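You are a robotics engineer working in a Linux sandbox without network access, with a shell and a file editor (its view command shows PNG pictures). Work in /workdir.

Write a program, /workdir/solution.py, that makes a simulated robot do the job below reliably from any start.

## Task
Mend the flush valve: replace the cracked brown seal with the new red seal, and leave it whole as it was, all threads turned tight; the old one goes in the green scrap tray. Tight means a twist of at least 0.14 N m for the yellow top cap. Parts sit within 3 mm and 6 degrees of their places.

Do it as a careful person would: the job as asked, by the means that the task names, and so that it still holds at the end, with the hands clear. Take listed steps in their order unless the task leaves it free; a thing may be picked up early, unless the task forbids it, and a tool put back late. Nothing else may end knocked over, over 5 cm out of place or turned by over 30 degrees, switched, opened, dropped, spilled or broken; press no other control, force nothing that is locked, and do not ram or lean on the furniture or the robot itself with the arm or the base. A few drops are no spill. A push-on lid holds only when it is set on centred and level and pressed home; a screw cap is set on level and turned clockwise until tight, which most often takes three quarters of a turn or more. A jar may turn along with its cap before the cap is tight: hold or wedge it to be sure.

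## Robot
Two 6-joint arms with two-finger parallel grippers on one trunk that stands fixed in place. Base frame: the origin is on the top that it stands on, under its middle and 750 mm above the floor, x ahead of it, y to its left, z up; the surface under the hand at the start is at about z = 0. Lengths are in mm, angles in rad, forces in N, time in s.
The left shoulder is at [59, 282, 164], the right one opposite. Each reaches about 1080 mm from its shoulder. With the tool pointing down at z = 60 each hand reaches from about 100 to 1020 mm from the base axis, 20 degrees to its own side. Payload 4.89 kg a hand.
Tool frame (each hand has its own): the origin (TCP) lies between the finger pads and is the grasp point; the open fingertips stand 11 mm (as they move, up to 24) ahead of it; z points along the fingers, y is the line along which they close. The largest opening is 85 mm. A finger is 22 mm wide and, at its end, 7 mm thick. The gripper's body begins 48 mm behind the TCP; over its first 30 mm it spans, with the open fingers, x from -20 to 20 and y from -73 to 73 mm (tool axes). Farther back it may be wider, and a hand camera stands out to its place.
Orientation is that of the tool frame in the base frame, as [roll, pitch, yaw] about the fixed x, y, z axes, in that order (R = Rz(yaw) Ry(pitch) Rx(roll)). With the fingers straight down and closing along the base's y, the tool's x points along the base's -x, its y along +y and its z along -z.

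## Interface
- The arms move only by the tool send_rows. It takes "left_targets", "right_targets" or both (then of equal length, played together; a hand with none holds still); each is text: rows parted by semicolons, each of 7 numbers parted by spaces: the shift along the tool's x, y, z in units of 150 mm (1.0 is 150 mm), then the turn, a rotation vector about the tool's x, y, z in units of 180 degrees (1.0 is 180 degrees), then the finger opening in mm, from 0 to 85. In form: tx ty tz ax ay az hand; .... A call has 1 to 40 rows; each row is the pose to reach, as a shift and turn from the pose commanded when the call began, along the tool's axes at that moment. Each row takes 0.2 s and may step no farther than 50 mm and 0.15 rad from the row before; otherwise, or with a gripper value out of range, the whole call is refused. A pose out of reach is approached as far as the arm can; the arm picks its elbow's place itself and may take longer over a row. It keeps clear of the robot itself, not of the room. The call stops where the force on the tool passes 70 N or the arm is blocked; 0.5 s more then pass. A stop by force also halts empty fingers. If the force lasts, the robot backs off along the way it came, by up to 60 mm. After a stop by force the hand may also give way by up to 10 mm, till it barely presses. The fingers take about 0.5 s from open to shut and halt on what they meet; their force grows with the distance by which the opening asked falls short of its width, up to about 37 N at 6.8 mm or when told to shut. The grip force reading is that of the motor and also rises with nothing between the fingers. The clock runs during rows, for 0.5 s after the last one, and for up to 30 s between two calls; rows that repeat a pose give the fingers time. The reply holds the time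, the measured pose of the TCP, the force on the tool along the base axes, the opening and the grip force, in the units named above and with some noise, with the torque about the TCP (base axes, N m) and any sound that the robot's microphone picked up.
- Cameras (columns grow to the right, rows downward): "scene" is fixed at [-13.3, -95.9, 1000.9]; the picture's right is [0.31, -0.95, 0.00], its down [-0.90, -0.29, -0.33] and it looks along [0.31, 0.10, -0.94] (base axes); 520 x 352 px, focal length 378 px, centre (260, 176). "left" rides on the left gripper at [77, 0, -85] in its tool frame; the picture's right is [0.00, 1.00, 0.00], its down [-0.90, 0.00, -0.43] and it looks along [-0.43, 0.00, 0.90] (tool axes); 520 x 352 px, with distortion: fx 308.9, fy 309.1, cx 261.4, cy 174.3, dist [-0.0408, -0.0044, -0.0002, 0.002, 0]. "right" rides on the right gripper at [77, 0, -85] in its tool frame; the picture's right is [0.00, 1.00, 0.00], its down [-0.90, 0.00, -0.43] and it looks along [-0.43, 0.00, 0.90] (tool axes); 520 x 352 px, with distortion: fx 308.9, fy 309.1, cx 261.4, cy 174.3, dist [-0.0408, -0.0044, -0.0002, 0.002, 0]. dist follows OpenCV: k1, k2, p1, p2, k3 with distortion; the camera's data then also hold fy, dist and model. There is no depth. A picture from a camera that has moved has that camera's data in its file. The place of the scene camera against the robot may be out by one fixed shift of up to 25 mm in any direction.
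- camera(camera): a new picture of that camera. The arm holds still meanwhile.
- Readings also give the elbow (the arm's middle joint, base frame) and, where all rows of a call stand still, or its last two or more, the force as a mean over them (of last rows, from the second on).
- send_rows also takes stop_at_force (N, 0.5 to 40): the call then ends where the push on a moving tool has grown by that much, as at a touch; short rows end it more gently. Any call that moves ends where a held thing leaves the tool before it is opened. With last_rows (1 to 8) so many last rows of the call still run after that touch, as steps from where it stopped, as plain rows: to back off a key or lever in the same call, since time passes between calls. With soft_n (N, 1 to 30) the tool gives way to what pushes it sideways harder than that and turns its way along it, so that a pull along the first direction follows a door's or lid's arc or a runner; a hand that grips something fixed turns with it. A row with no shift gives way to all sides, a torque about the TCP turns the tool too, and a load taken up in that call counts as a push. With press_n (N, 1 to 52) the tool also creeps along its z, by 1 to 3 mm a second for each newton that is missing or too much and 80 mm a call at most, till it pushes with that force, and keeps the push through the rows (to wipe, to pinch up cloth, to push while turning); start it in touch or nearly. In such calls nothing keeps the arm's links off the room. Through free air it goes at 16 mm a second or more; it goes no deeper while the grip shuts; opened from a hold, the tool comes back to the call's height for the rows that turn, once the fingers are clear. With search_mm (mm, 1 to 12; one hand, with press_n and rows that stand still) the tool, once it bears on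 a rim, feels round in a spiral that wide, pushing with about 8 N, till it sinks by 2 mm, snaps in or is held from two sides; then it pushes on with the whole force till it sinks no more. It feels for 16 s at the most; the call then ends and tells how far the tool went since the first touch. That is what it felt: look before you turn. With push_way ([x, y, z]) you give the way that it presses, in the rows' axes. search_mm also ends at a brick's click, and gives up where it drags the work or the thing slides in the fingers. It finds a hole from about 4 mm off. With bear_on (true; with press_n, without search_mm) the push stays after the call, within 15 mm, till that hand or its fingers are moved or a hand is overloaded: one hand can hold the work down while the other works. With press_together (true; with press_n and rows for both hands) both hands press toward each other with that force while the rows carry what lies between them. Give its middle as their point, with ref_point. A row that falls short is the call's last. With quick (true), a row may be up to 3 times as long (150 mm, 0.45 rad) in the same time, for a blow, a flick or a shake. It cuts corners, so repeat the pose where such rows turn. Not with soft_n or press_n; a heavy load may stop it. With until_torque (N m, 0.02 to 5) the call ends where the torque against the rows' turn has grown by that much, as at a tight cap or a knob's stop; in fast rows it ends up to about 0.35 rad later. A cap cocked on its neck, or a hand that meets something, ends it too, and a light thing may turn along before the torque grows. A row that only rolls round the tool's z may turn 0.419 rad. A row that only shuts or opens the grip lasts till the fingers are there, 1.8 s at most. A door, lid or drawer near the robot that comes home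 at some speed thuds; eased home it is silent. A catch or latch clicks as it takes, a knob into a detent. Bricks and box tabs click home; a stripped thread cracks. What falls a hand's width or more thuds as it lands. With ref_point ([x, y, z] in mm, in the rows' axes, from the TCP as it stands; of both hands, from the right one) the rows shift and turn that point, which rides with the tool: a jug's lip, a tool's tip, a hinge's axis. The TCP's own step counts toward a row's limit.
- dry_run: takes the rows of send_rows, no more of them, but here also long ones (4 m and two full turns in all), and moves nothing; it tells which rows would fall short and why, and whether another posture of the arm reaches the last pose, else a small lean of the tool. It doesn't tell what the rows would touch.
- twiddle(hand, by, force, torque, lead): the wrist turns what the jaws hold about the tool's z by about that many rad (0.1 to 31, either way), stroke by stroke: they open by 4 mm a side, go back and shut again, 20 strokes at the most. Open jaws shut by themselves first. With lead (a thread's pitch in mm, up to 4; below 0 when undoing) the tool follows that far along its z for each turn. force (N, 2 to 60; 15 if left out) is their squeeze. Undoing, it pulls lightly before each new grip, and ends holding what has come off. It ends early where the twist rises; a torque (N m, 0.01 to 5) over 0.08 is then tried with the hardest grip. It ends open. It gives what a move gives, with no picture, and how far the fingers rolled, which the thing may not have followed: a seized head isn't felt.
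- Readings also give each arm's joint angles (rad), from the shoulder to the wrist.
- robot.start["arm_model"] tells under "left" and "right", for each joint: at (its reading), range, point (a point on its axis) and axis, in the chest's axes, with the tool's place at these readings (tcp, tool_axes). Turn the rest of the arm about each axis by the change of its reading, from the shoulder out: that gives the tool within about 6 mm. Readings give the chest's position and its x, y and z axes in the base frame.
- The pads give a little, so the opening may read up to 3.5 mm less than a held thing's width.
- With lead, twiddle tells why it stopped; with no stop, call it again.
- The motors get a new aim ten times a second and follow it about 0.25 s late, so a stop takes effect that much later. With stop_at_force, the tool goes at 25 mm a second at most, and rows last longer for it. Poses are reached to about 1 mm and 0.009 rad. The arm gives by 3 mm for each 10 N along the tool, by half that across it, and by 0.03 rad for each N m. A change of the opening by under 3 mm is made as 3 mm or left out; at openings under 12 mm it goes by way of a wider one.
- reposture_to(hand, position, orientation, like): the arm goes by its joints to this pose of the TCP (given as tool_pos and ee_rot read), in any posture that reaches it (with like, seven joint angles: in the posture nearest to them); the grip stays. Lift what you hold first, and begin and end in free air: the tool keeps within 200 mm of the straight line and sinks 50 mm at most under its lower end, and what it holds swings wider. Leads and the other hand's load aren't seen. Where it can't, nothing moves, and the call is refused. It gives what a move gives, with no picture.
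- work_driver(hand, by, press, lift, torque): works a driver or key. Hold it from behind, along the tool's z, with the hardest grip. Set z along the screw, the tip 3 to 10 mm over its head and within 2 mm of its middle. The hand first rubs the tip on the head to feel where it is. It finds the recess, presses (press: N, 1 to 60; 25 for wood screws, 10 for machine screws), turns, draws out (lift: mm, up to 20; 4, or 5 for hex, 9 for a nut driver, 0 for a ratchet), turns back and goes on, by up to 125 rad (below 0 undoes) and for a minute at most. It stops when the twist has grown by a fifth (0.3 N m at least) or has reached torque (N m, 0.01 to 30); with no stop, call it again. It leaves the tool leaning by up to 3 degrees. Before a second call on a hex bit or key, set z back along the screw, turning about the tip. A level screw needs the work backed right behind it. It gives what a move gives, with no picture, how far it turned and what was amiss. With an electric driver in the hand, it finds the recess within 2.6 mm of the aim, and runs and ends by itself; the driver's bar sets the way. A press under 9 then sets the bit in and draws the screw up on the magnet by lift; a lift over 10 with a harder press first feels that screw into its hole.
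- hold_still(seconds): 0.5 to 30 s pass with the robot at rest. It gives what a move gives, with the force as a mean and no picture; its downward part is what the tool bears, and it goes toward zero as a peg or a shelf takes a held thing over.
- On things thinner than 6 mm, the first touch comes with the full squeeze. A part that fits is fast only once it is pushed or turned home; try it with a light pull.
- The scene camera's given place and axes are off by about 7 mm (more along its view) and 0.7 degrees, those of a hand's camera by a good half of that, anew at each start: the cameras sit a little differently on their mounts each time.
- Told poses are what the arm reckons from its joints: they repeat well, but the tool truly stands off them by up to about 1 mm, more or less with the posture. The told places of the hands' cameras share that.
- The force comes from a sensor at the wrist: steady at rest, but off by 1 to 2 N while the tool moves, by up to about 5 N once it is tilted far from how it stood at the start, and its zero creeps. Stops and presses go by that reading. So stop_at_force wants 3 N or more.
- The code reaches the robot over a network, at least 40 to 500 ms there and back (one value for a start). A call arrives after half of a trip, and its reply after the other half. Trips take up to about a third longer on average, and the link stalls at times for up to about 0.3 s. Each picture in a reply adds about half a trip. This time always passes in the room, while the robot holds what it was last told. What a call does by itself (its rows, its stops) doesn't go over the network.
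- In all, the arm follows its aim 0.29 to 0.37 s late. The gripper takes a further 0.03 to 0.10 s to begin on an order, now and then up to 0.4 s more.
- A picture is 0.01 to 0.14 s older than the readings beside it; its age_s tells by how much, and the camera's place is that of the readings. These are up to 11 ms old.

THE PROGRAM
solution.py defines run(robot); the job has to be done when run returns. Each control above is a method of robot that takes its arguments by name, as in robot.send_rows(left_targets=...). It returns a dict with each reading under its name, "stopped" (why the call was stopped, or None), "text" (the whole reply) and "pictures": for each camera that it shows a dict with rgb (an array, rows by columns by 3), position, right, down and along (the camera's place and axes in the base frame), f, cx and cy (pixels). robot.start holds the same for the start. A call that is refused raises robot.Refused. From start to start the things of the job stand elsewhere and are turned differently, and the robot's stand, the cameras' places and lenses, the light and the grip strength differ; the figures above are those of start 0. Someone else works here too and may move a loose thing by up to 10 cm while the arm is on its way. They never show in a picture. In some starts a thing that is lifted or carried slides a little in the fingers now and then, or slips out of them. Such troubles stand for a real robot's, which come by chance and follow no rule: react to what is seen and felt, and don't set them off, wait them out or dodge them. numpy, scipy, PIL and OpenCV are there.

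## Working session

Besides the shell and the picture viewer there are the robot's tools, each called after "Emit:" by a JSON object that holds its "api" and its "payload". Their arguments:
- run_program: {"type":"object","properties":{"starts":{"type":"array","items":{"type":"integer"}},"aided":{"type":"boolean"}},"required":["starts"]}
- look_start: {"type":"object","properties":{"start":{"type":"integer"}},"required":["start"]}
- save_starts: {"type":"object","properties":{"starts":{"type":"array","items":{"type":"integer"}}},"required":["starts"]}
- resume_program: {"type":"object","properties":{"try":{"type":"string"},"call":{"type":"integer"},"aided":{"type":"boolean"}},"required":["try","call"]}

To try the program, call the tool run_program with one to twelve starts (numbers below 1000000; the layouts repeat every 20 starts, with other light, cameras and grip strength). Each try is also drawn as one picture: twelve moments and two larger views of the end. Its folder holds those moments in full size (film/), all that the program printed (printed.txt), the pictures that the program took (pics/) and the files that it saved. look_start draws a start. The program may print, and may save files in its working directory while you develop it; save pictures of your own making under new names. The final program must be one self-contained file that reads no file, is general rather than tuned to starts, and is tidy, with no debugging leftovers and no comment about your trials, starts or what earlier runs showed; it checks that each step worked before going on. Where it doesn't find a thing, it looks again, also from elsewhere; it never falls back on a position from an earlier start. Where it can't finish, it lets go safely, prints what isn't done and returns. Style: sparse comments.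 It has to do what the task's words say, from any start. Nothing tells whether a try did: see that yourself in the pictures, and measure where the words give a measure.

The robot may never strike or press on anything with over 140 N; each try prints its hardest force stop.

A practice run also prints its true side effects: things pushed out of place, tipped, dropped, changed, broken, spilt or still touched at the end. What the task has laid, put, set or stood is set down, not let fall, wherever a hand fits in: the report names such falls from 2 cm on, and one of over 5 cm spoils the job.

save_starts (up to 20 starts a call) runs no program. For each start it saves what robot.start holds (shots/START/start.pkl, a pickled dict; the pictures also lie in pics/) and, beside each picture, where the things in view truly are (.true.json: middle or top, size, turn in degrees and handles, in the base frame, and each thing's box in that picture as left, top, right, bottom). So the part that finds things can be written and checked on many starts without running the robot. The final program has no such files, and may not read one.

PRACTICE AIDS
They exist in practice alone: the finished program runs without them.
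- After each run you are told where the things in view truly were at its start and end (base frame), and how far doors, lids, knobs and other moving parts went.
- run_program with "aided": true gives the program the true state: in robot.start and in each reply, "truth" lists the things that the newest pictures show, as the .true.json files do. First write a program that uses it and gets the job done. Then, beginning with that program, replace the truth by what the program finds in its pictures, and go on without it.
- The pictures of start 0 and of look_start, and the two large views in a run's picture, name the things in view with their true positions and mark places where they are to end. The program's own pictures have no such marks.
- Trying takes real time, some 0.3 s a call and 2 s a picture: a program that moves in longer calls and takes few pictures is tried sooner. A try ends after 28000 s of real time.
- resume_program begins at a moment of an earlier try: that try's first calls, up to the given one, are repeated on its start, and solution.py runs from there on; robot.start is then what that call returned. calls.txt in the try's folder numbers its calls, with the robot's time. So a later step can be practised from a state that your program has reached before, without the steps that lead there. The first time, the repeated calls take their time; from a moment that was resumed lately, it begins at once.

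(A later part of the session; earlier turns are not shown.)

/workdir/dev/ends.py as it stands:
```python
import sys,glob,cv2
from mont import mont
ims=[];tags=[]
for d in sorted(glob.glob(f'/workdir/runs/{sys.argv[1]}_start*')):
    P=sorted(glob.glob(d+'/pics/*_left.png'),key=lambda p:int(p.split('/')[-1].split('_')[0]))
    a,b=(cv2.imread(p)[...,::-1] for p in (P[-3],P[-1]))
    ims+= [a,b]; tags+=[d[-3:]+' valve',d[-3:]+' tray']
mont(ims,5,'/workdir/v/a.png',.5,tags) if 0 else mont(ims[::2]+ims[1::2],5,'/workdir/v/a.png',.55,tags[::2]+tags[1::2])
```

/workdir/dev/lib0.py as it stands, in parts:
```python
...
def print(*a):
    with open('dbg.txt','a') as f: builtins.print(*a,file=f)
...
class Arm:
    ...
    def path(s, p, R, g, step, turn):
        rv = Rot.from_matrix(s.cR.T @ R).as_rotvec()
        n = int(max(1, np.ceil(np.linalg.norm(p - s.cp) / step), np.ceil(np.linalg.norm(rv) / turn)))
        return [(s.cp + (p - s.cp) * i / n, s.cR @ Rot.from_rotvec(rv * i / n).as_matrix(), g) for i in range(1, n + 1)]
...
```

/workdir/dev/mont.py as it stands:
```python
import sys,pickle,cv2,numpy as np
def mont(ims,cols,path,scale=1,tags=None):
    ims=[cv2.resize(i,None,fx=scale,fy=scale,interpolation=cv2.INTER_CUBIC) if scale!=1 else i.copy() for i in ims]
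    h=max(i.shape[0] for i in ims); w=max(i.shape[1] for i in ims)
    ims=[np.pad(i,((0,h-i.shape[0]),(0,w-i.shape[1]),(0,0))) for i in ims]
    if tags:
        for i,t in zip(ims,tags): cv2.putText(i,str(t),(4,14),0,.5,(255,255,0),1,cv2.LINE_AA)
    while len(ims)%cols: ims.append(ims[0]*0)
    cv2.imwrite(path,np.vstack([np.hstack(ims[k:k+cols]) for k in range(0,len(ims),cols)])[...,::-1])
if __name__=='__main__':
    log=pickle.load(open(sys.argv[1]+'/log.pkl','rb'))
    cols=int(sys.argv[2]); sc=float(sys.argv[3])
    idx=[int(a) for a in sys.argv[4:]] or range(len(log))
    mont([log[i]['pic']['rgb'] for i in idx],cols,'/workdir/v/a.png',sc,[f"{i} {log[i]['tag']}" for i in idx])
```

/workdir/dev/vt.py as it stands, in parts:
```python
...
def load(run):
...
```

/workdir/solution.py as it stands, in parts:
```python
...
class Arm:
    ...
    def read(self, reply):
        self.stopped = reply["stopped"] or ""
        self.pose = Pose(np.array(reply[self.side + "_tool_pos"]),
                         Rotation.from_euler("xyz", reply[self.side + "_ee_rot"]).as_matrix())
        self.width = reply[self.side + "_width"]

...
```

View /workdir/v/a.png

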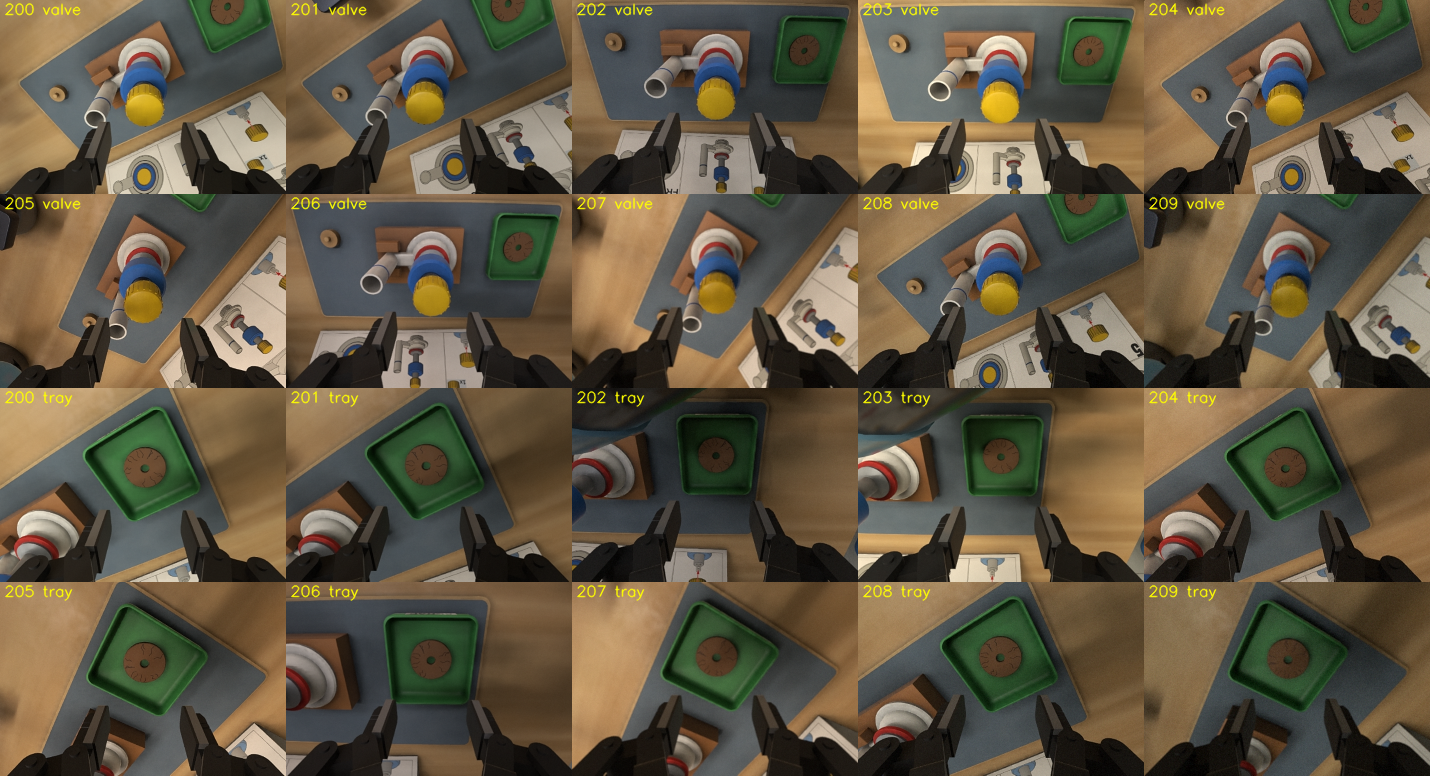

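View /workdir/runs/031_start203/film.png

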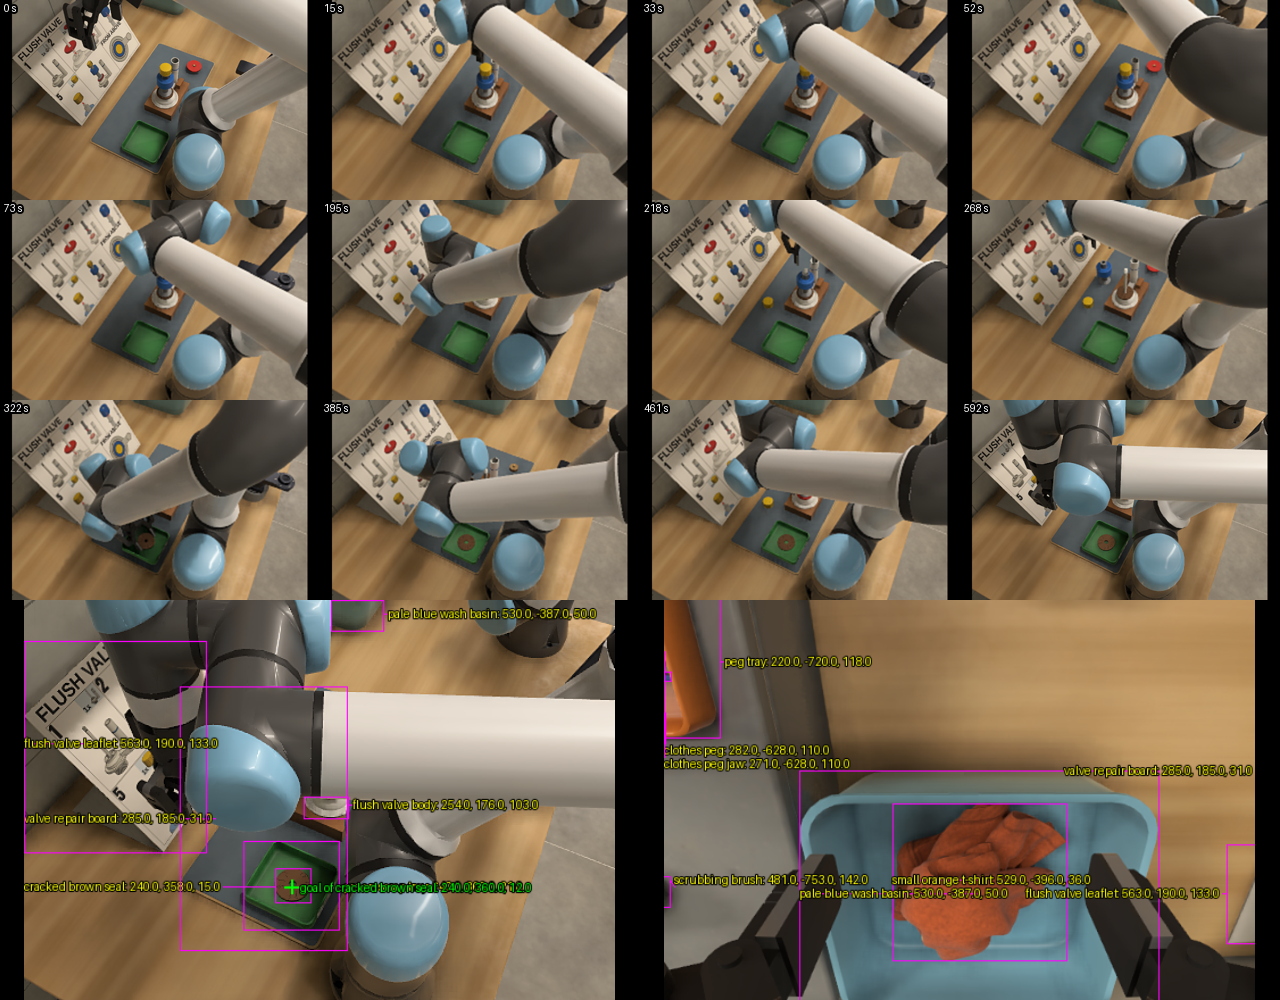

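Emit:
{"api": "run_program", "payload": {"starts": [210,211,212,213,214,215,216,217,218,219]}}

```text
start 210: the program ran to its end; ended at 570 s after 202 calls; force stops 0; side effects: none; picture: runs/032_start210/film.png
truly, at the start (base frame, mm): new red seal middle [275.0, -145.0, 25.0], turned -90.0 degrees; grey lift tube middle [305.0, 45.0, 128.0], turned -90.0 degrees; blue float middle [305.0, 45.0, 141.0], turned -90.0 degrees; yellow top cap middle [305.0, 45.0, 190.0], turned -90.0 degrees; cracked brown seal middle [305.0, 45.0, 75.0], turned -90.0 degrees; valve scrap top [290.0, 210.0, 12.0], turned -90.0 degrees; flush valve body middle [305.0, 26.0, 103.0], turned -90.0 degrees; flush valve leaflet middle [582.0, 6.0, 133.0], turned -91.0 degrees; valve repair board middle [335.0, 35.0, 31.0], turned -90.0 degrees; green scrap tray middle [290.0, 210.0, 21.0], turned -90.0 degrees
truly, at the end (base frame, mm): new red seal middle [306.0, 46.0, 75.0], turned -91.0 degrees; grey lift tube middle [306.0, 46.0, 128.0], turned -89.0 degrees; blue float middle [306.0, 46.0, 141.0], turned -89.0 degrees; yellow top cap middle [305.0, 45.0, 190.0], turned -174.0 degrees; cracked brown seal middle [288.0, 208.0, 15.0], turned -90.0 degrees; valve scrap top [290.0, 210.0, 12.0], turned -90.0 degrees; green scrap tray middle [290.0, 210.0, 21.0], turned -90.0 degrees; small orange t-shirt middle [579.0, -546.0, 36.0], its own corners (two of the hem, then the upper outer ends) [[665.0, -532.0, 6.0], [587.0, -550.0, 5.0], [531.0, -447.0, 5.0], [636.0, -620.0, 5.0]], the middle of its top edge [489.0, -518.0, 6.0], 21% lying open; pale blue wash basin middle [580.0, -537.0, 50.0], turned -90.0 degrees; flush valve body middle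 [305.0, 26.0, 103.0], turned -90.0 degrees
The valve has its new seal and is tight; the old seal is in the scrap tray.

start 211: the program ran to its end; ended at 568 s after 201 calls; force stops 0; side effects: none; picture: runs/032_start211/film.png
truly, at the start (base frame, mm): new red seal middle [225.0, -145.0, 25.0], turned -90.0 degrees; grey lift tube middle [255.0, 45.0, 128.0], turned -90.0 degrees; blue float middle [255.0, 45.0, 141.0], turned -90.0 degrees; yellow top cap middle [255.0, 45.0, 190.0], turned -90.0 degrees; cracked brown seal middle [255.0, 45.0, 75.0], turned -90.0 degrees; valve scrap top [240.0, 210.0, 12.0], turned -90.0 degrees; flush valve body middle [255.0, 26.0, 103.0], turned -90.0 degrees; green scrap tray middle [240.0, 210.0, 21.0], turned -90.0 degrees; flush valve leaflet middle [546.0, 89.0, 133.0], turned -88.0 degrees; pale blue wash basin middle [530.0, -537.0, 50.0], turned -90.0 degrees; small orange t-shirt middle [529.0, -546.0, 36.0], its own corners (two of the hem, then the upper outer ends) [[615.0, -532.0, 6.0], [537.0, -550.0, 5.0], [481.0, -447.0, 5.0], [586.0, -620.0, 5.0]], the middle of its top edge [439.0, -518.0, 6.0], 21% lying open; valve repair board middle [285.0, 35.0, 31.0], turned -90.0 degrees
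truly, at the end (base frame, mm): new red seal middle [254.0, 45.0, 75.0], turned -74.0 degrees; grey lift tube middle [254.0, 44.0, 128.0], turned -90.0 degrees; blue float middle [254.0, 43.0, 141.0], turned -90.0 degrees; yellow top cap middle [254.0, 44.0, 190.0], turned -78.0 degrees; cracked brown seal middle [241.0, 211.0, 15.0], turned -119.0 degrees; valve scrap top [240.0, 210.0, 12.0], turned -90.0 degrees; green scrap tray middle [240.0, 210.0, 21.0], turned -90.0 degrees; small orange t-shirt middle [529.0, -546.0, 36.0], its own corners (two of the hem, then the upper outer ends) [[615.0, -532.0, 6.0], [537.0, -550.0, 5.0], [481.0, -447.0, 5.0], [586.0, -620.0, 5.0]], the middle of its top edge [439.0, -518.0, 6.0], 21% lying open; pale blue wash basin middle [530.0, -537.0, 50.0], turned -90.0 degrees; flush valve leaflet middle [546.0, 89.0, 133.0], turned -88.0 degrees; flush valve body middle [254.0, 25.0, 103.0], turned -90.0 degrees
The valve has its new seal and is tight; the old seal is in the scrap tray.

start 212: the program ran to its end; ended at 562 s after 196 calls; force stops 0; side effects: none; picture: runs/032_start212/film.png
truly, at the start (base frame, mm): new red seal middle [225.0, -145.0, 25.0], turned -90.0 degrees; grey lift tube middle [255.0, 45.0, 128.0], turned -90.0 degrees; blue float middle [255.0, 45.0, 141.0], turned -90.0 degrees; yellow top cap middle [255.0, 45.0, 190.0], turned -90.0 degrees; cracked brown seal middle [255.0, 45.0, 75.0], turned -90.0 degrees; valve scrap top [240.0, 210.0, 12.0], turned -90.0 degrees; flush valve leaflet middle [558.0, 61.0, 133.0], turned -83.0 degrees; pale blue wash basin middle [530.0, -537.0, 50.0], turned -90.0 degrees; small orange t-shirt middle [529.0, -546.0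, 36.0], its own corners (two of the hem, then the upper outer ends) [[615.0, -532.0, 6.0], [537.0, -550.0, 5.0], [481.0, -447.0, 5.0], [586.0, -620.0, 5.0]], the middle of its top edge [439.0, -518.0, 6.0], 21% lying open; green scrap tray middle [240.0, 210.0, 21.0], turned -90.0 degrees; flush valve body middle [255.0, 26.0, 103.0], turned -90.0 degrees; valve repair board middle [285.0, 35.0, 31.0], turned -90.0 degrees
truly, at the end (base frame, mm): new red seal middle [255.0, 45.0, 75.0], turned -60.0 degrees; grey lift tube middle [255.0, 45.0, 128.0], turned -88.0 degrees; blue float middle [255.0, 45.0, 141.0], turned -88.0 degrees; yellow top cap middle [254.0, 45.0, 190.0], turned -96.0 degrees; cracked brown seal middle [239.0, 210.0, 15.0], turned -119.0 degrees; valve scrap top [240.0, 210.0, 12.0], turned -90.0 degrees; green scrap tray middle [240.0, 210.0, 21.0], turned -90.0 degrees; small orange t-shirt middle [529.0, -546.0, 36.0], its own corners (two of the hem, then the upper outer ends) [[615.0, -532.0, 6.0], [537.0, -550.0, 5.0], [481.0, -447.0, 5.0], [586.0, -620.0, 5.0]], the middle of its top edge [439.0, -518.0, 6.0], 21% lying open; pale blue wash basin middle [530.0, -537.0, 50.0], turned -90.0 degrees; flush valve body middle [255.0, 26.0, 103.0], turned -89.0 degrees; flush valve leaflet middle [558.0, 61.0, 133.0], turned -83.0 degrees
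The valve has its new seal and is tight; the old seal is in the scrap tray.

start 213: the program ran to its end; ended at 548 s after 198 calls; force stops 0; side effects: none; picture: runs/032_start213/film.png
truly, at the start (base frame, mm): new red seal middle [175.0, -145.0, 25.0], turned -90.0 degrees; grey lift tube middle [205.0, 45.0, 128.0], turned -90.0 degrees; blue float middle [205.0, 45.0, 141.0], turned -90.0 degrees; yellow top cap middle [205.0, 45.0, 190.0], turned -90.0 degrees; cracked brown seal middle [205.0, 45.0, 75.0], turned -90.0 degrees; valve scrap top [190.0, 210.0, 12.0], turned -90.0 degrees; flush valve leaflet middle [503.0, -2.0, 133.0], turned -90.0 degrees; pale blue wash basin middle [480.0, -537.0, 50.0], turned -90.0 degrees; small orange t-shirt middle [479.0, -546.0, 36.0], its own corners (two of the hem, then the upper outer ends) [[565.0, -532.0, 6.0], [487.0, -550.0, 5.0], [431.0, -447.0, 5.0], [536.0, -620.0, 5.0]], the middle of its top edge [389.0, -518.0, 6.0], 21% lying open; green scrap tray middle [190.0, 210.0, 21.0], turned -90.0 degrees
truly, at the end (base frame, mm): new red seal middle [205.0, 47.0, 75.0], turned -59.0 degrees; grey lift tube middle [205.0, 47.0, 128.0], turned -90.0 degrees; blue float middle [205.0, 48.0, 141.0], turned -89.0 degrees; yellow top cap middle [205.0, 46.0, 190.0], turned 147.0 degrees; cracked brown seal middle [188.0, 208.0, 15.0], turned 0.0 degrees; valve scrap top [190.0, 210.0, 12.0], turned -90.0 degrees; small orange t-shirt middle [479.0, -546.0, 36.0], its own corners (two of the hem, then the upper outer ends) [[565.0, -532.0, 6.0], [487.0, -550.0, 5.0], [431.0, -447.0, 5.0], [536.0, -620.0, 5.0]], the middle of its top edge [389.0, -518.0, 6.0], 21% lying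 open; pale blue wash basin middle [480.0, -537.0, 50.0], turned -90.0 degrees; green scrap tray middle [190.0, 210.0, 21.0], turned -90.0 degrees; flush valve body middle [205.0, 27.0, 103.0], turned -89.0 degrees
The valve has its new seal and is tight; the old seal is in the scrap tray.

start 214: the program ran to its end; ended at 642 s after 193 calls; force stops 0; side effects: none; picture: runs/032_start214/film.png
truly, at the start (base frame, mm): new red seal middle [225.0, -145.0, 25.0], turned -90.0 degrees; grey lift tube middle [255.0, 45.0, 128.0], turned -90.0 degrees; blue float middle [255.0, 45.0, 141.0], turned -90.0 degrees; yellow top cap middle [255.0, 45.0, 190.0], turned -90.0 degrees; cracked brown seal middle [255.0, 45.0, 75.0], turned -90.0 degrees; valve scrap top [240.0, 210.0, 12.0], turned -90.0 degrees; pale blue wash basin middle [530.0, -537.0, 50.0], turned -90.0 degrees; small orange t-shirt middle [529.0, -546.0, 36.0], its own corners (two of the hem, then the upper outer ends) [[615.0, -532.0, 6.0], [537.0, -550.0, 5.0], [481.0, -447.0, 5.0], [586.0, -620.0, 5.0]], the middle of its top edge [439.0, -518.0, 6.0], 21% lying open; flush valve leaflet middle [546.0, 64.0, 133.0], turned -87.0 degrees; flush valve body middle [255.0, 26.0, 103.0], turned -90.0 degrees; green scrap tray middle [240.0, 210.0, 21.0], turned -90.0 degrees
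truly, at the end (base frame, mm): new red seal middle [255.0, 45.0, 75.0], turned 0.0 degrees; grey lift tube middle [254.0, 45.0, 128.0], turned -89.0 degrees; cracked brown seal middle [239.0, 210.0, 15.0], turned -166.0 degrees; valve scrap top [240.0, 210.0, 12.0], turned -90.0 degrees; green scrap tray middle [240.0, 210.0, 21.0], turned -90.0 degrees; small orange t-shirt middle [529.0, -546.0, 36.0], its own corners (two of the hem, then the upper outer ends) [[615.0, -532.0, 6.0], [537.0, -550.0, 5.0], [481.0, -447.0, 5.0], [586.0, -620.0, 5.0]], the middle of its top edge [439.0, -518.0, 6.0], 21% lying open; pale blue wash basin middle [530.0, -537.0, 50.0], turned -90.0 degrees; flush valve leaflet middle [546.0, 64.0, 133.0], turned -87.0 degrees; flush valve body middle [255.0, 26.0, 103.0], turned -90.0 degrees
The valve has its new seal and is tight; the old seal is in the scrap tray.

start 215: the program ran to its end; ended at 560 s after 194 calls; force stops 0; side effects: none; picture: runs/032_start215/film.png
truly, at the start (base frame, mm): new red seal middle [225.0, -145.0, 25.0], turned -90.0 degrees; grey lift tube middle [255.0, 45.0, 128.0], turned -90.0 degrees; blue float middle [255.0, 45.0, 141.0], turned -90.0 degrees; yellow top cap middle [255.0, 45.0, 190.0], turned -90.0 degrees; cracked brown seal middle [255.0, 45.0, 75.0], turned -90.0 degrees; valve scrap top [240.0, 210.0, 12.0], turned -90.0 degrees; flush valve leaflet middle [571.0, -11.0, 133.0], turned -91.0 degrees; pale blue wash basin middle [530.0, -537.0, 50.0], turned -90.0 degrees; small orange t-shirt middle [529.0, -546.0, 36.0], its own corners (two of the hem, then the upper outer ends) [[615.0, -532.0, 6.0], [537.0, -550.0, 5.0], [481.0, -447.0,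 5.0], [586.0, -620.0, 5.0]], the middle of its top edge [439.0, -518.0, 6.0], 21% lying open; green scrap tray middle [240.0, 210.0, 21.0], turned -90.0 degrees; flush valve body middle [255.0, 26.0, 103.0], turned -90.0 degrees; valve repair board middle [285.0, 35.0, 31.0], turned -90.0 degrees
truly, at the end (base frame, mm): new red seal middle [254.0, 45.0, 75.0], turned -29.0 degrees; grey lift tube middle [253.0, 45.0, 128.0], turned -88.0 degrees; blue float middle [254.0, 45.0, 141.0], turned -88.0 degrees; cracked brown seal middle [239.0, 210.0, 15.0], turned -165.0 degrees; valve scrap top [240.0, 210.0, 12.0], turned -90.0 degrees; green scrap tray middle [240.0, 210.0, 21.0], turned -90.0 degrees; small orange t-shirt middle [529.0, -546.0, 36.0], its own corners (two of the hem, then the upper outer ends) [[615.0, -532.0, 6.0], [537.0, -550.0, 5.0], [481.0, -447.0, 5.0], [586.0, -620.0, 5.0]], the middle of its top edge [439.0, -518.0, 6.0], 21% lying open; pale blue wash basin middle [530.0, -537.0, 50.0], turned -90.0 degrees; flush valve body middle [255.0, 26.0, 103.0], turned -89.0 degrees
The valve has its new seal and is tight; the old seal is in the scrap tray.

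start 216: the program ran to its end; ended at 558 s after 196 calls; force stops 0; side effects: none; picture: runs/032_start216/film.png
truly, at the start (base frame, mm): new red seal middle [125.0, -145.0, 25.0], turned -90.0 degrees; blue float middle [155.0, 45.0, 141.0], turned -90.0 degrees; yellow top cap middle [155.0, 45.0, 190.0], turned -90.0 degrees; cracked brown seal middle [155.0, 45.0, 75.0], turned -90.0 degrees; valve scrap top [140.0, 210.0, 12.0], turned -90.0 degrees; flush valve leaflet middle [467.0, -24.0, 133.0], turned -95.0 degrees; pale blue wash basin middle [430.0, -537.0, 50.0], turned -90.0 degrees; small orange t-shirt middle [429.0, -546.0, 36.0], its own corners (two of the hem, then the upper outer ends) [[515.0, -532.0, 6.0], [437.0, -550.0, 5.0], [381.0, -447.0, 5.0], [486.0, -620.0, 5.0]], the middle of its top edge [339.0, -518.0, 6.0], 21% lying open; flush valve body middle [155.0, 26.0, 103.0], turned -90.0 degrees
truly, at the end (base frame, mm): new red seal middle [155.0, 44.0, 75.0], turned 30.0 degrees; blue float middle [154.0, 45.0, 141.0], turned -100.0 degrees; yellow top cap middle [155.0, 45.0, 190.0], turned -179.0 degrees; cracked brown seal middle [139.0, 208.0, 15.0], turned -15.0 degrees; valve scrap top [140.0, 210.0, 12.0], turned -90.0 degrees; small orange t-shirt middle [429.0, -546.0, 36.0], its own corners (two of the hem, then the upper outer ends) [[515.0, -532.0, 6.0], [437.0, -550.0, 5.0], [381.0, -447.0, 5.0], [486.0, -620.0, 5.0]], the middle of its top edge [339.0, -518.0, 6.0], 21% lying open; pale blue wash basin middle [430.0, -537.0, 50.0], turned -90.0 degrees; green scrap tray middle [140.0, 210.0, 21.0], turned -90.0 degrees; flush valve leaflet middle [467.0, -24.0, 133.0], turned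 -95.0 degrees
The valve has its new seal and is tight; the old seal is in the scrap tray.

start 217: the program ran to its end; ended at 653 s after 223 calls; force stops 0; side effects: none; picture: runs/032_start217/film.png
truly, at the start (base frame, mm): new red seal middle [225.0, -145.0, 25.0], turned -90.0 degrees; grey lift tube middle [255.0, 45.0, 128.0], turned -90.0 degrees; blue float middle [255.0, 45.0, 141.0], turned -90.0 degrees; yellow top cap middle [255.0, 45.0, 190.0], turned -90.0 degrees; cracked brown seal middle [255.0, 45.0, 75.0], turned -90.0 degrees; valve scrap top [240.0, 210.0, 12.0], turned -90.0 degrees; flush valve leaflet middle [565.0, -24.0, 133.0], turned -86.0 degrees; pale blue wash basin middle [530.0, -537.0, 50.0], turned -90.0 degrees; small orange t-shirt middle [529.0, -546.0, 36.0], its own corners (two of the hem, then the upper outer ends) [[615.0, -532.0, 6.0], [537.0, -550.0, 5.0], [481.0, -447.0, 5.0], [586.0, -620.0, 5.0]], the middle of its top edge [439.0, -518.0, 6.0], 21% lying open; green scrap tray middle [240.0, 210.0, 21.0], turned -90.0 degrees; flush valve body middle [255.0, 26.0, 103.0], turned -90.0 degrees; valve repair board middle [285.0, 35.0, 31.0], turned -90.0 degrees
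truly, at the end (base frame, mm): new red seal middle [253.0, 46.0, 75.0], turned -45.0 degrees; grey lift tube middle [253.0, 46.0, 128.0], turned -89.0 degrees; blue float middle [252.0, 47.0, 141.0], turned -89.0 degrees; yellow top cap middle [254.0, 46.0, 190.0], turned -113.0 degrees; cracked brown seal middle [239.0, 210.0, 15.0], turned -105.0 degrees; valve scrap top [240.0, 211.0, 12.0], turned -90.0 degrees; green scrap tray middle [240.0, 211.0, 21.0], turned -90.0 degrees; small orange t-shirt middle [529.0, -546.0, 36.0], its own corners (two of the hem, then the upper outer ends) [[615.0, -532.0, 6.0], [537.0, -550.0, 5.0], [481.0, -447.0, 5.0], [586.0, -620.0, 5.0]], the middle of its top edge [439.0, -518.0, 6.0], 21% lying open; pale blue wash basin middle [530.0, -537.0, 50.0], turned -90.0 degrees; flush valve body middle [254.0, 27.0, 103.0], turned -89.0 degrees
red seal: there is no clear way for the arm
The valve has its new seal and is tight; the old seal is in the scrap tray.

start 218: the program ran to its end; ended at 568 s after 193 calls; force stops 0; side effects: none; picture: runs/032_start218/film.png
truly, at the start (base frame, mm): new red seal middle [225.0, -145.0, 25.0], turned -90.0 degrees; grey lift tube middle [255.0, 45.0, 128.0], turned -90.0 degrees; blue float middle [255.0, 45.0, 141.0], turned -90.0 degrees; yellow top cap middle [255.0, 45.0, 190.0], turned -90.0 degrees; cracked brown seal middle [255.0, 45.0, 75.0], turned -90.0 degrees; valve scrap top [240.0, 210.0, 12.0], turned -90.0 degrees; flush valve leaflet middle [547.0, -28.0, 133.0], turned -93.0 degrees; green scrap tray middle [240.0, 210.0, 21.0], turned -90.0 degrees; flush valve body middle [255.0, 26.0, 103.0], turned -90.0 degrees; pale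 blue wash basin middle [530.0, -537.0, 50.0], turned -90.0 degrees; small orange t-shirt middle [529.0, -546.0, 36.0], its own corners (two of the hem, then the upper outer ends) [[615.0, -532.0, 6.0], [537.0, -550.0, 5.0], [481.0, -447.0, 5.0], [586.0, -620.0, 5.0]], the middle of its top edge [439.0, -518.0, 6.0], 21% lying open; valve repair board middle [285.0, 35.0, 31.0], turned -90.0 degrees
truly, at the end (base frame, mm): new red seal middle [255.0, 45.0, 75.0], turned 30.0 degrees; grey lift tube middle [255.0, 45.0, 128.0], turned -91.0 degrees; blue float middle [255.0, 45.0, 141.0], turned -90.0 degrees; yellow top cap middle [255.0, 45.0, 190.0], turned 153.0 degrees; cracked brown seal middle [238.0, 209.0, 15.0], turned -165.0 degrees; valve scrap top [240.0, 210.0, 12.0], turned -90.0 degrees; green scrap tray middle [240.0, 210.0, 21.0], turned -90.0 degrees; small orange t-shirt middle [529.0, -546.0, 36.0], its own corners (two of the hem, then the upper outer ends) [[615.0, -532.0, 6.0], [537.0, -550.0, 5.0], [481.0, -447.0, 5.0], [586.0, -620.0, 5.0]], the middle of its top edge [439.0, -518.0, 6.0], 21% lying open; pale blue wash basin middle [530.0, -537.0, 50.0], turned -90.0 degrees; flush valve body middle [255.0, 26.0, 103.0], turned -90.0 degrees
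The valve has its new seal and is tight; the old seal is in the scrap tray.

start 219: the program ran to its end; ended at 605 s after 193 calls; force stops 0; side effects: none; picture: runs/032_start219/film.png
truly, at the start (base frame, mm): new red seal middle [125.0, -145.0, 25.0], turned -90.0 degrees; blue float middle [155.0, 45.0, 141.0], turned -90.0 degrees; yellow top cap middle [155.0, 45.0, 190.0], turned -90.0 degrees; cracked brown seal middle [155.0, 45.0, 75.0], turned -90.0 degrees; valve scrap top [140.0, 210.0, 12.0], turned -90.0 degrees; flush valve leaflet middle [431.0, -14.0, 133.0], turned -89.0 degrees; pale blue wash basin middle [430.0, -537.0, 50.0], turned -90.0 degrees; small orange t-shirt middle [429.0, -546.0, 36.0], its own corners (two of the hem, then the upper outer ends) [[515.0, -532.0, 6.0], [437.0, -550.0, 5.0], [381.0, -447.0, 5.0], [486.0, -620.0, 5.0]], the middle of its top edge [339.0, -518.0, 6.0], 21% lying open
truly, at the end (base frame, mm): new red seal middle [154.0, 45.0, 75.0], turned -46.0 degrees; grey lift tube middle [154.0, 44.0, 128.0], turned -120.0 degrees; blue float middle [153.0, 45.0, 141.0], turned -120.0 degrees; yellow top cap middle [155.0, 45.0, 190.0], turned 129.0 degrees; cracked brown seal middle [139.0, 208.0, 15.0], turned -15.0 degrees; valve scrap top [140.0, 210.0, 12.0], turned -90.0 degrees; small orange t-shirt middle [429.0, -546.0, 36.0], its own corners (two of the hem, then the upper outer ends) [[515.0, -532.0, 6.0], [437.0, -550.0, 5.0], [381.0, -447.0, 5.0], [486.0, -620.0, 5.0]], the middle of its top edge [339.0, -518.0, 6.0], 21% lying open; pale blue wash basin middle [430.0, -537.0, 50.0], turned -90.0 degrees; green scrap tray middle [140.0, 210.0, 21.0], turned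 -90.0 degrees; flush valve leaflet middle [431.0, -14.0, 133.0], turned -89.0 degrees
The valve has its new seal and is tight; the old seal is in the scrap tray.
```

```bash
cd /workdir/dev; python3 ends.py 032; cp ../v/a.png ../v/b.png; cd ../runs/032_start217; sed -n '100,160p' calls.txt | awk '{printf "%s:%s:%s ", $1,$2,substr($4,1,4)}'; echo; python3 - <<'E'
import sys,glob,cv2,json
sys.path.insert(0,'/workdir/dev')
from mont import mont
P=sorted(glob.glob('pics/*_left.png'),key=lambda p:int(p.split('/')[-1].split('_')[0]))
P=[p for p in P if 120<=int(p.split('/')[-1].split('_')[0])<=182][:12]
for p in P: print(p[5:8],json.load(open(p[:-3]+'json'))['position'],end='; ')
mont([cv2.imread(p)[...,::-1] for p in P],4,'/workdir/v/a.png',.6,[p[5:8] for p in P])
E
```

```text
100:303.5:send 101:305.1:send 102:305.4:came 103:313.2:send 104:313.5:came 105:319.6:dry_ 106:324.0:send 107:324.2:came 108:329.2:came 109:330.8:send 110:334.0:send 111:335.5:send 112:336.9:send 113:338.6:send 114:340.4:send 115:341.2:dry_ 116:343.8:send 117:344.1:came 118:344.6:came 119:345.4:dry_ 120:350.9:send 121:351.1:came 122:352.4:dry_ 123:356.8:send 124:357.2:came 125:361.1:send 126:362.8:send 127:363.1:came 128:365.1:send 129:365.4:came 130:366.6:dry_ 131:371.4:send 132:371.7:came 133:374.2:hold 134:375.7:send 135:377.5:dry_ 136:381.8:send 137:382.1:came 138:383.8:send 139:386.3:send 140:388.8:send 141:390.2:send 142:391.9:send 143:393.9:send 144:394.7:dry_ 145:397.4:send 146:397.8:came 147:398.9:dry_ 148:402.0:send 149:402.2:came 150:406.1:send 151:407.8:send 152:408.0:came 153:409.8:send 154:410.1:came 155:411.2:dry_ 156:415.5:send 157:415.7:came 158:417.6:send 159:421.0:send 160:422.3:send 
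123 [286.6, 161.9, 111.2]; 125 [286.3, 162.3, 239.5]; 129 [299.7, 313.1, 97.6]; 130 [299.7, 313.1, 97.6]; 140 [276.4, 276.0, 229.0]; 141 [276.4, 276.0, 229.0]; 144 [263.1, -77.8, 240.2]; 148 [363.6, -108.0, 99.0]; 151 [338.6, -114.9, 62.3]; 153 [338.5, -114.5, 91.8]; 156 [337.5, 128.5, 240.0]; 162 [421.7, 204.6, 107.3]; 
```

View /workdir/v/b.png

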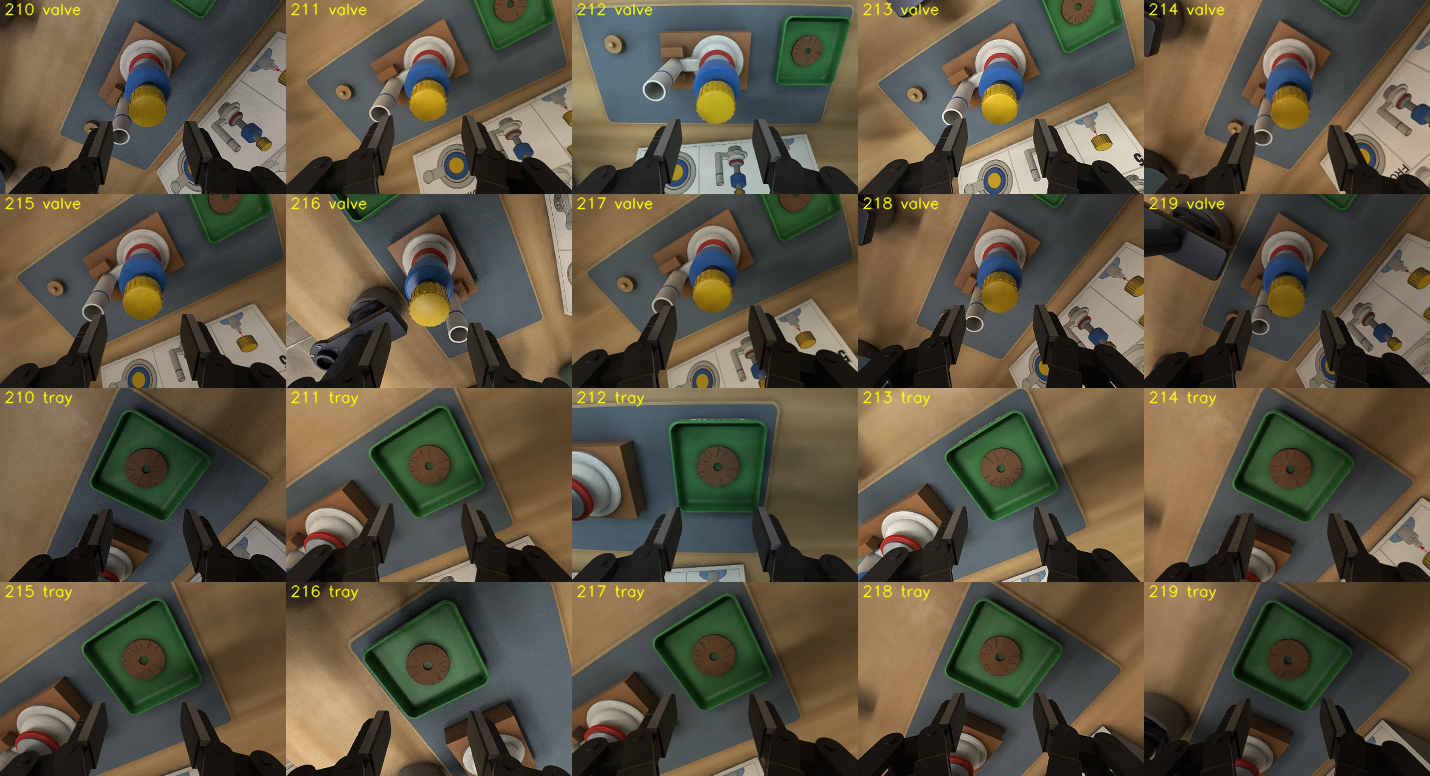

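View /workdir/v/a.png

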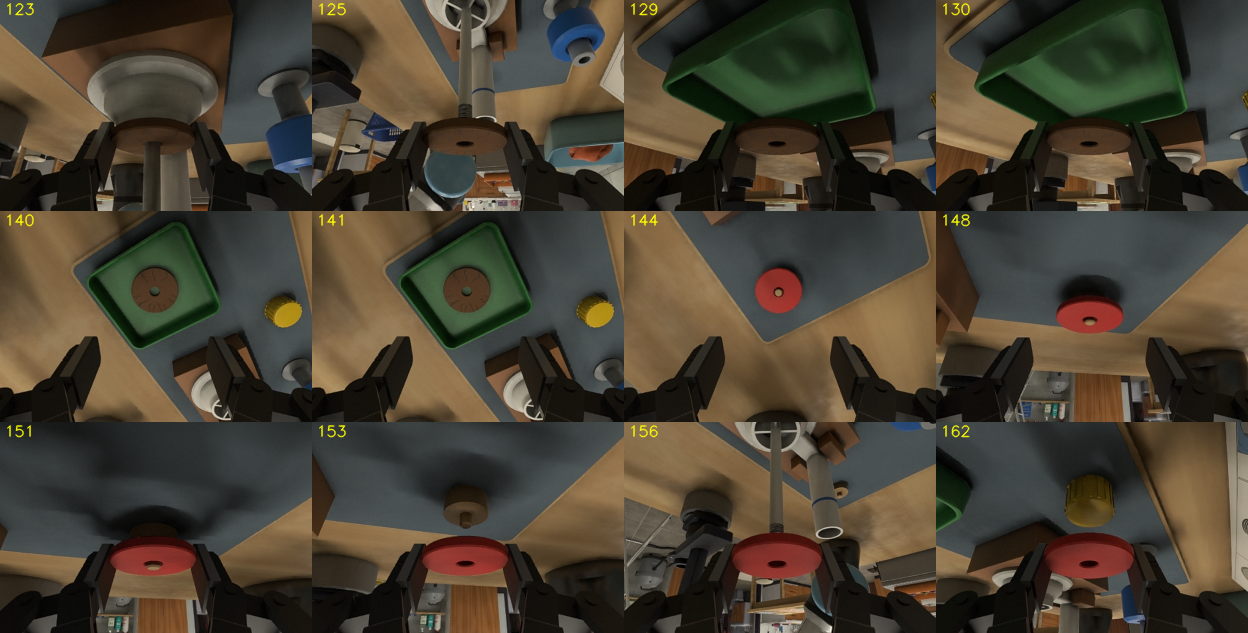

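```bash
cd /workdir && cmp solution.py dev/final_v2.py && echo identical && wc -l solution.py && python3 -c "import ast;ast.parse(open('solution.py').read());print('parses')" && (grep -nE "truth|open\(|pickle|imwrite|np\.load|\.save\(" solution.py || echo "no truth / file use")
```

```text
identical
1411 solution.py
parses
no truth / file use
```

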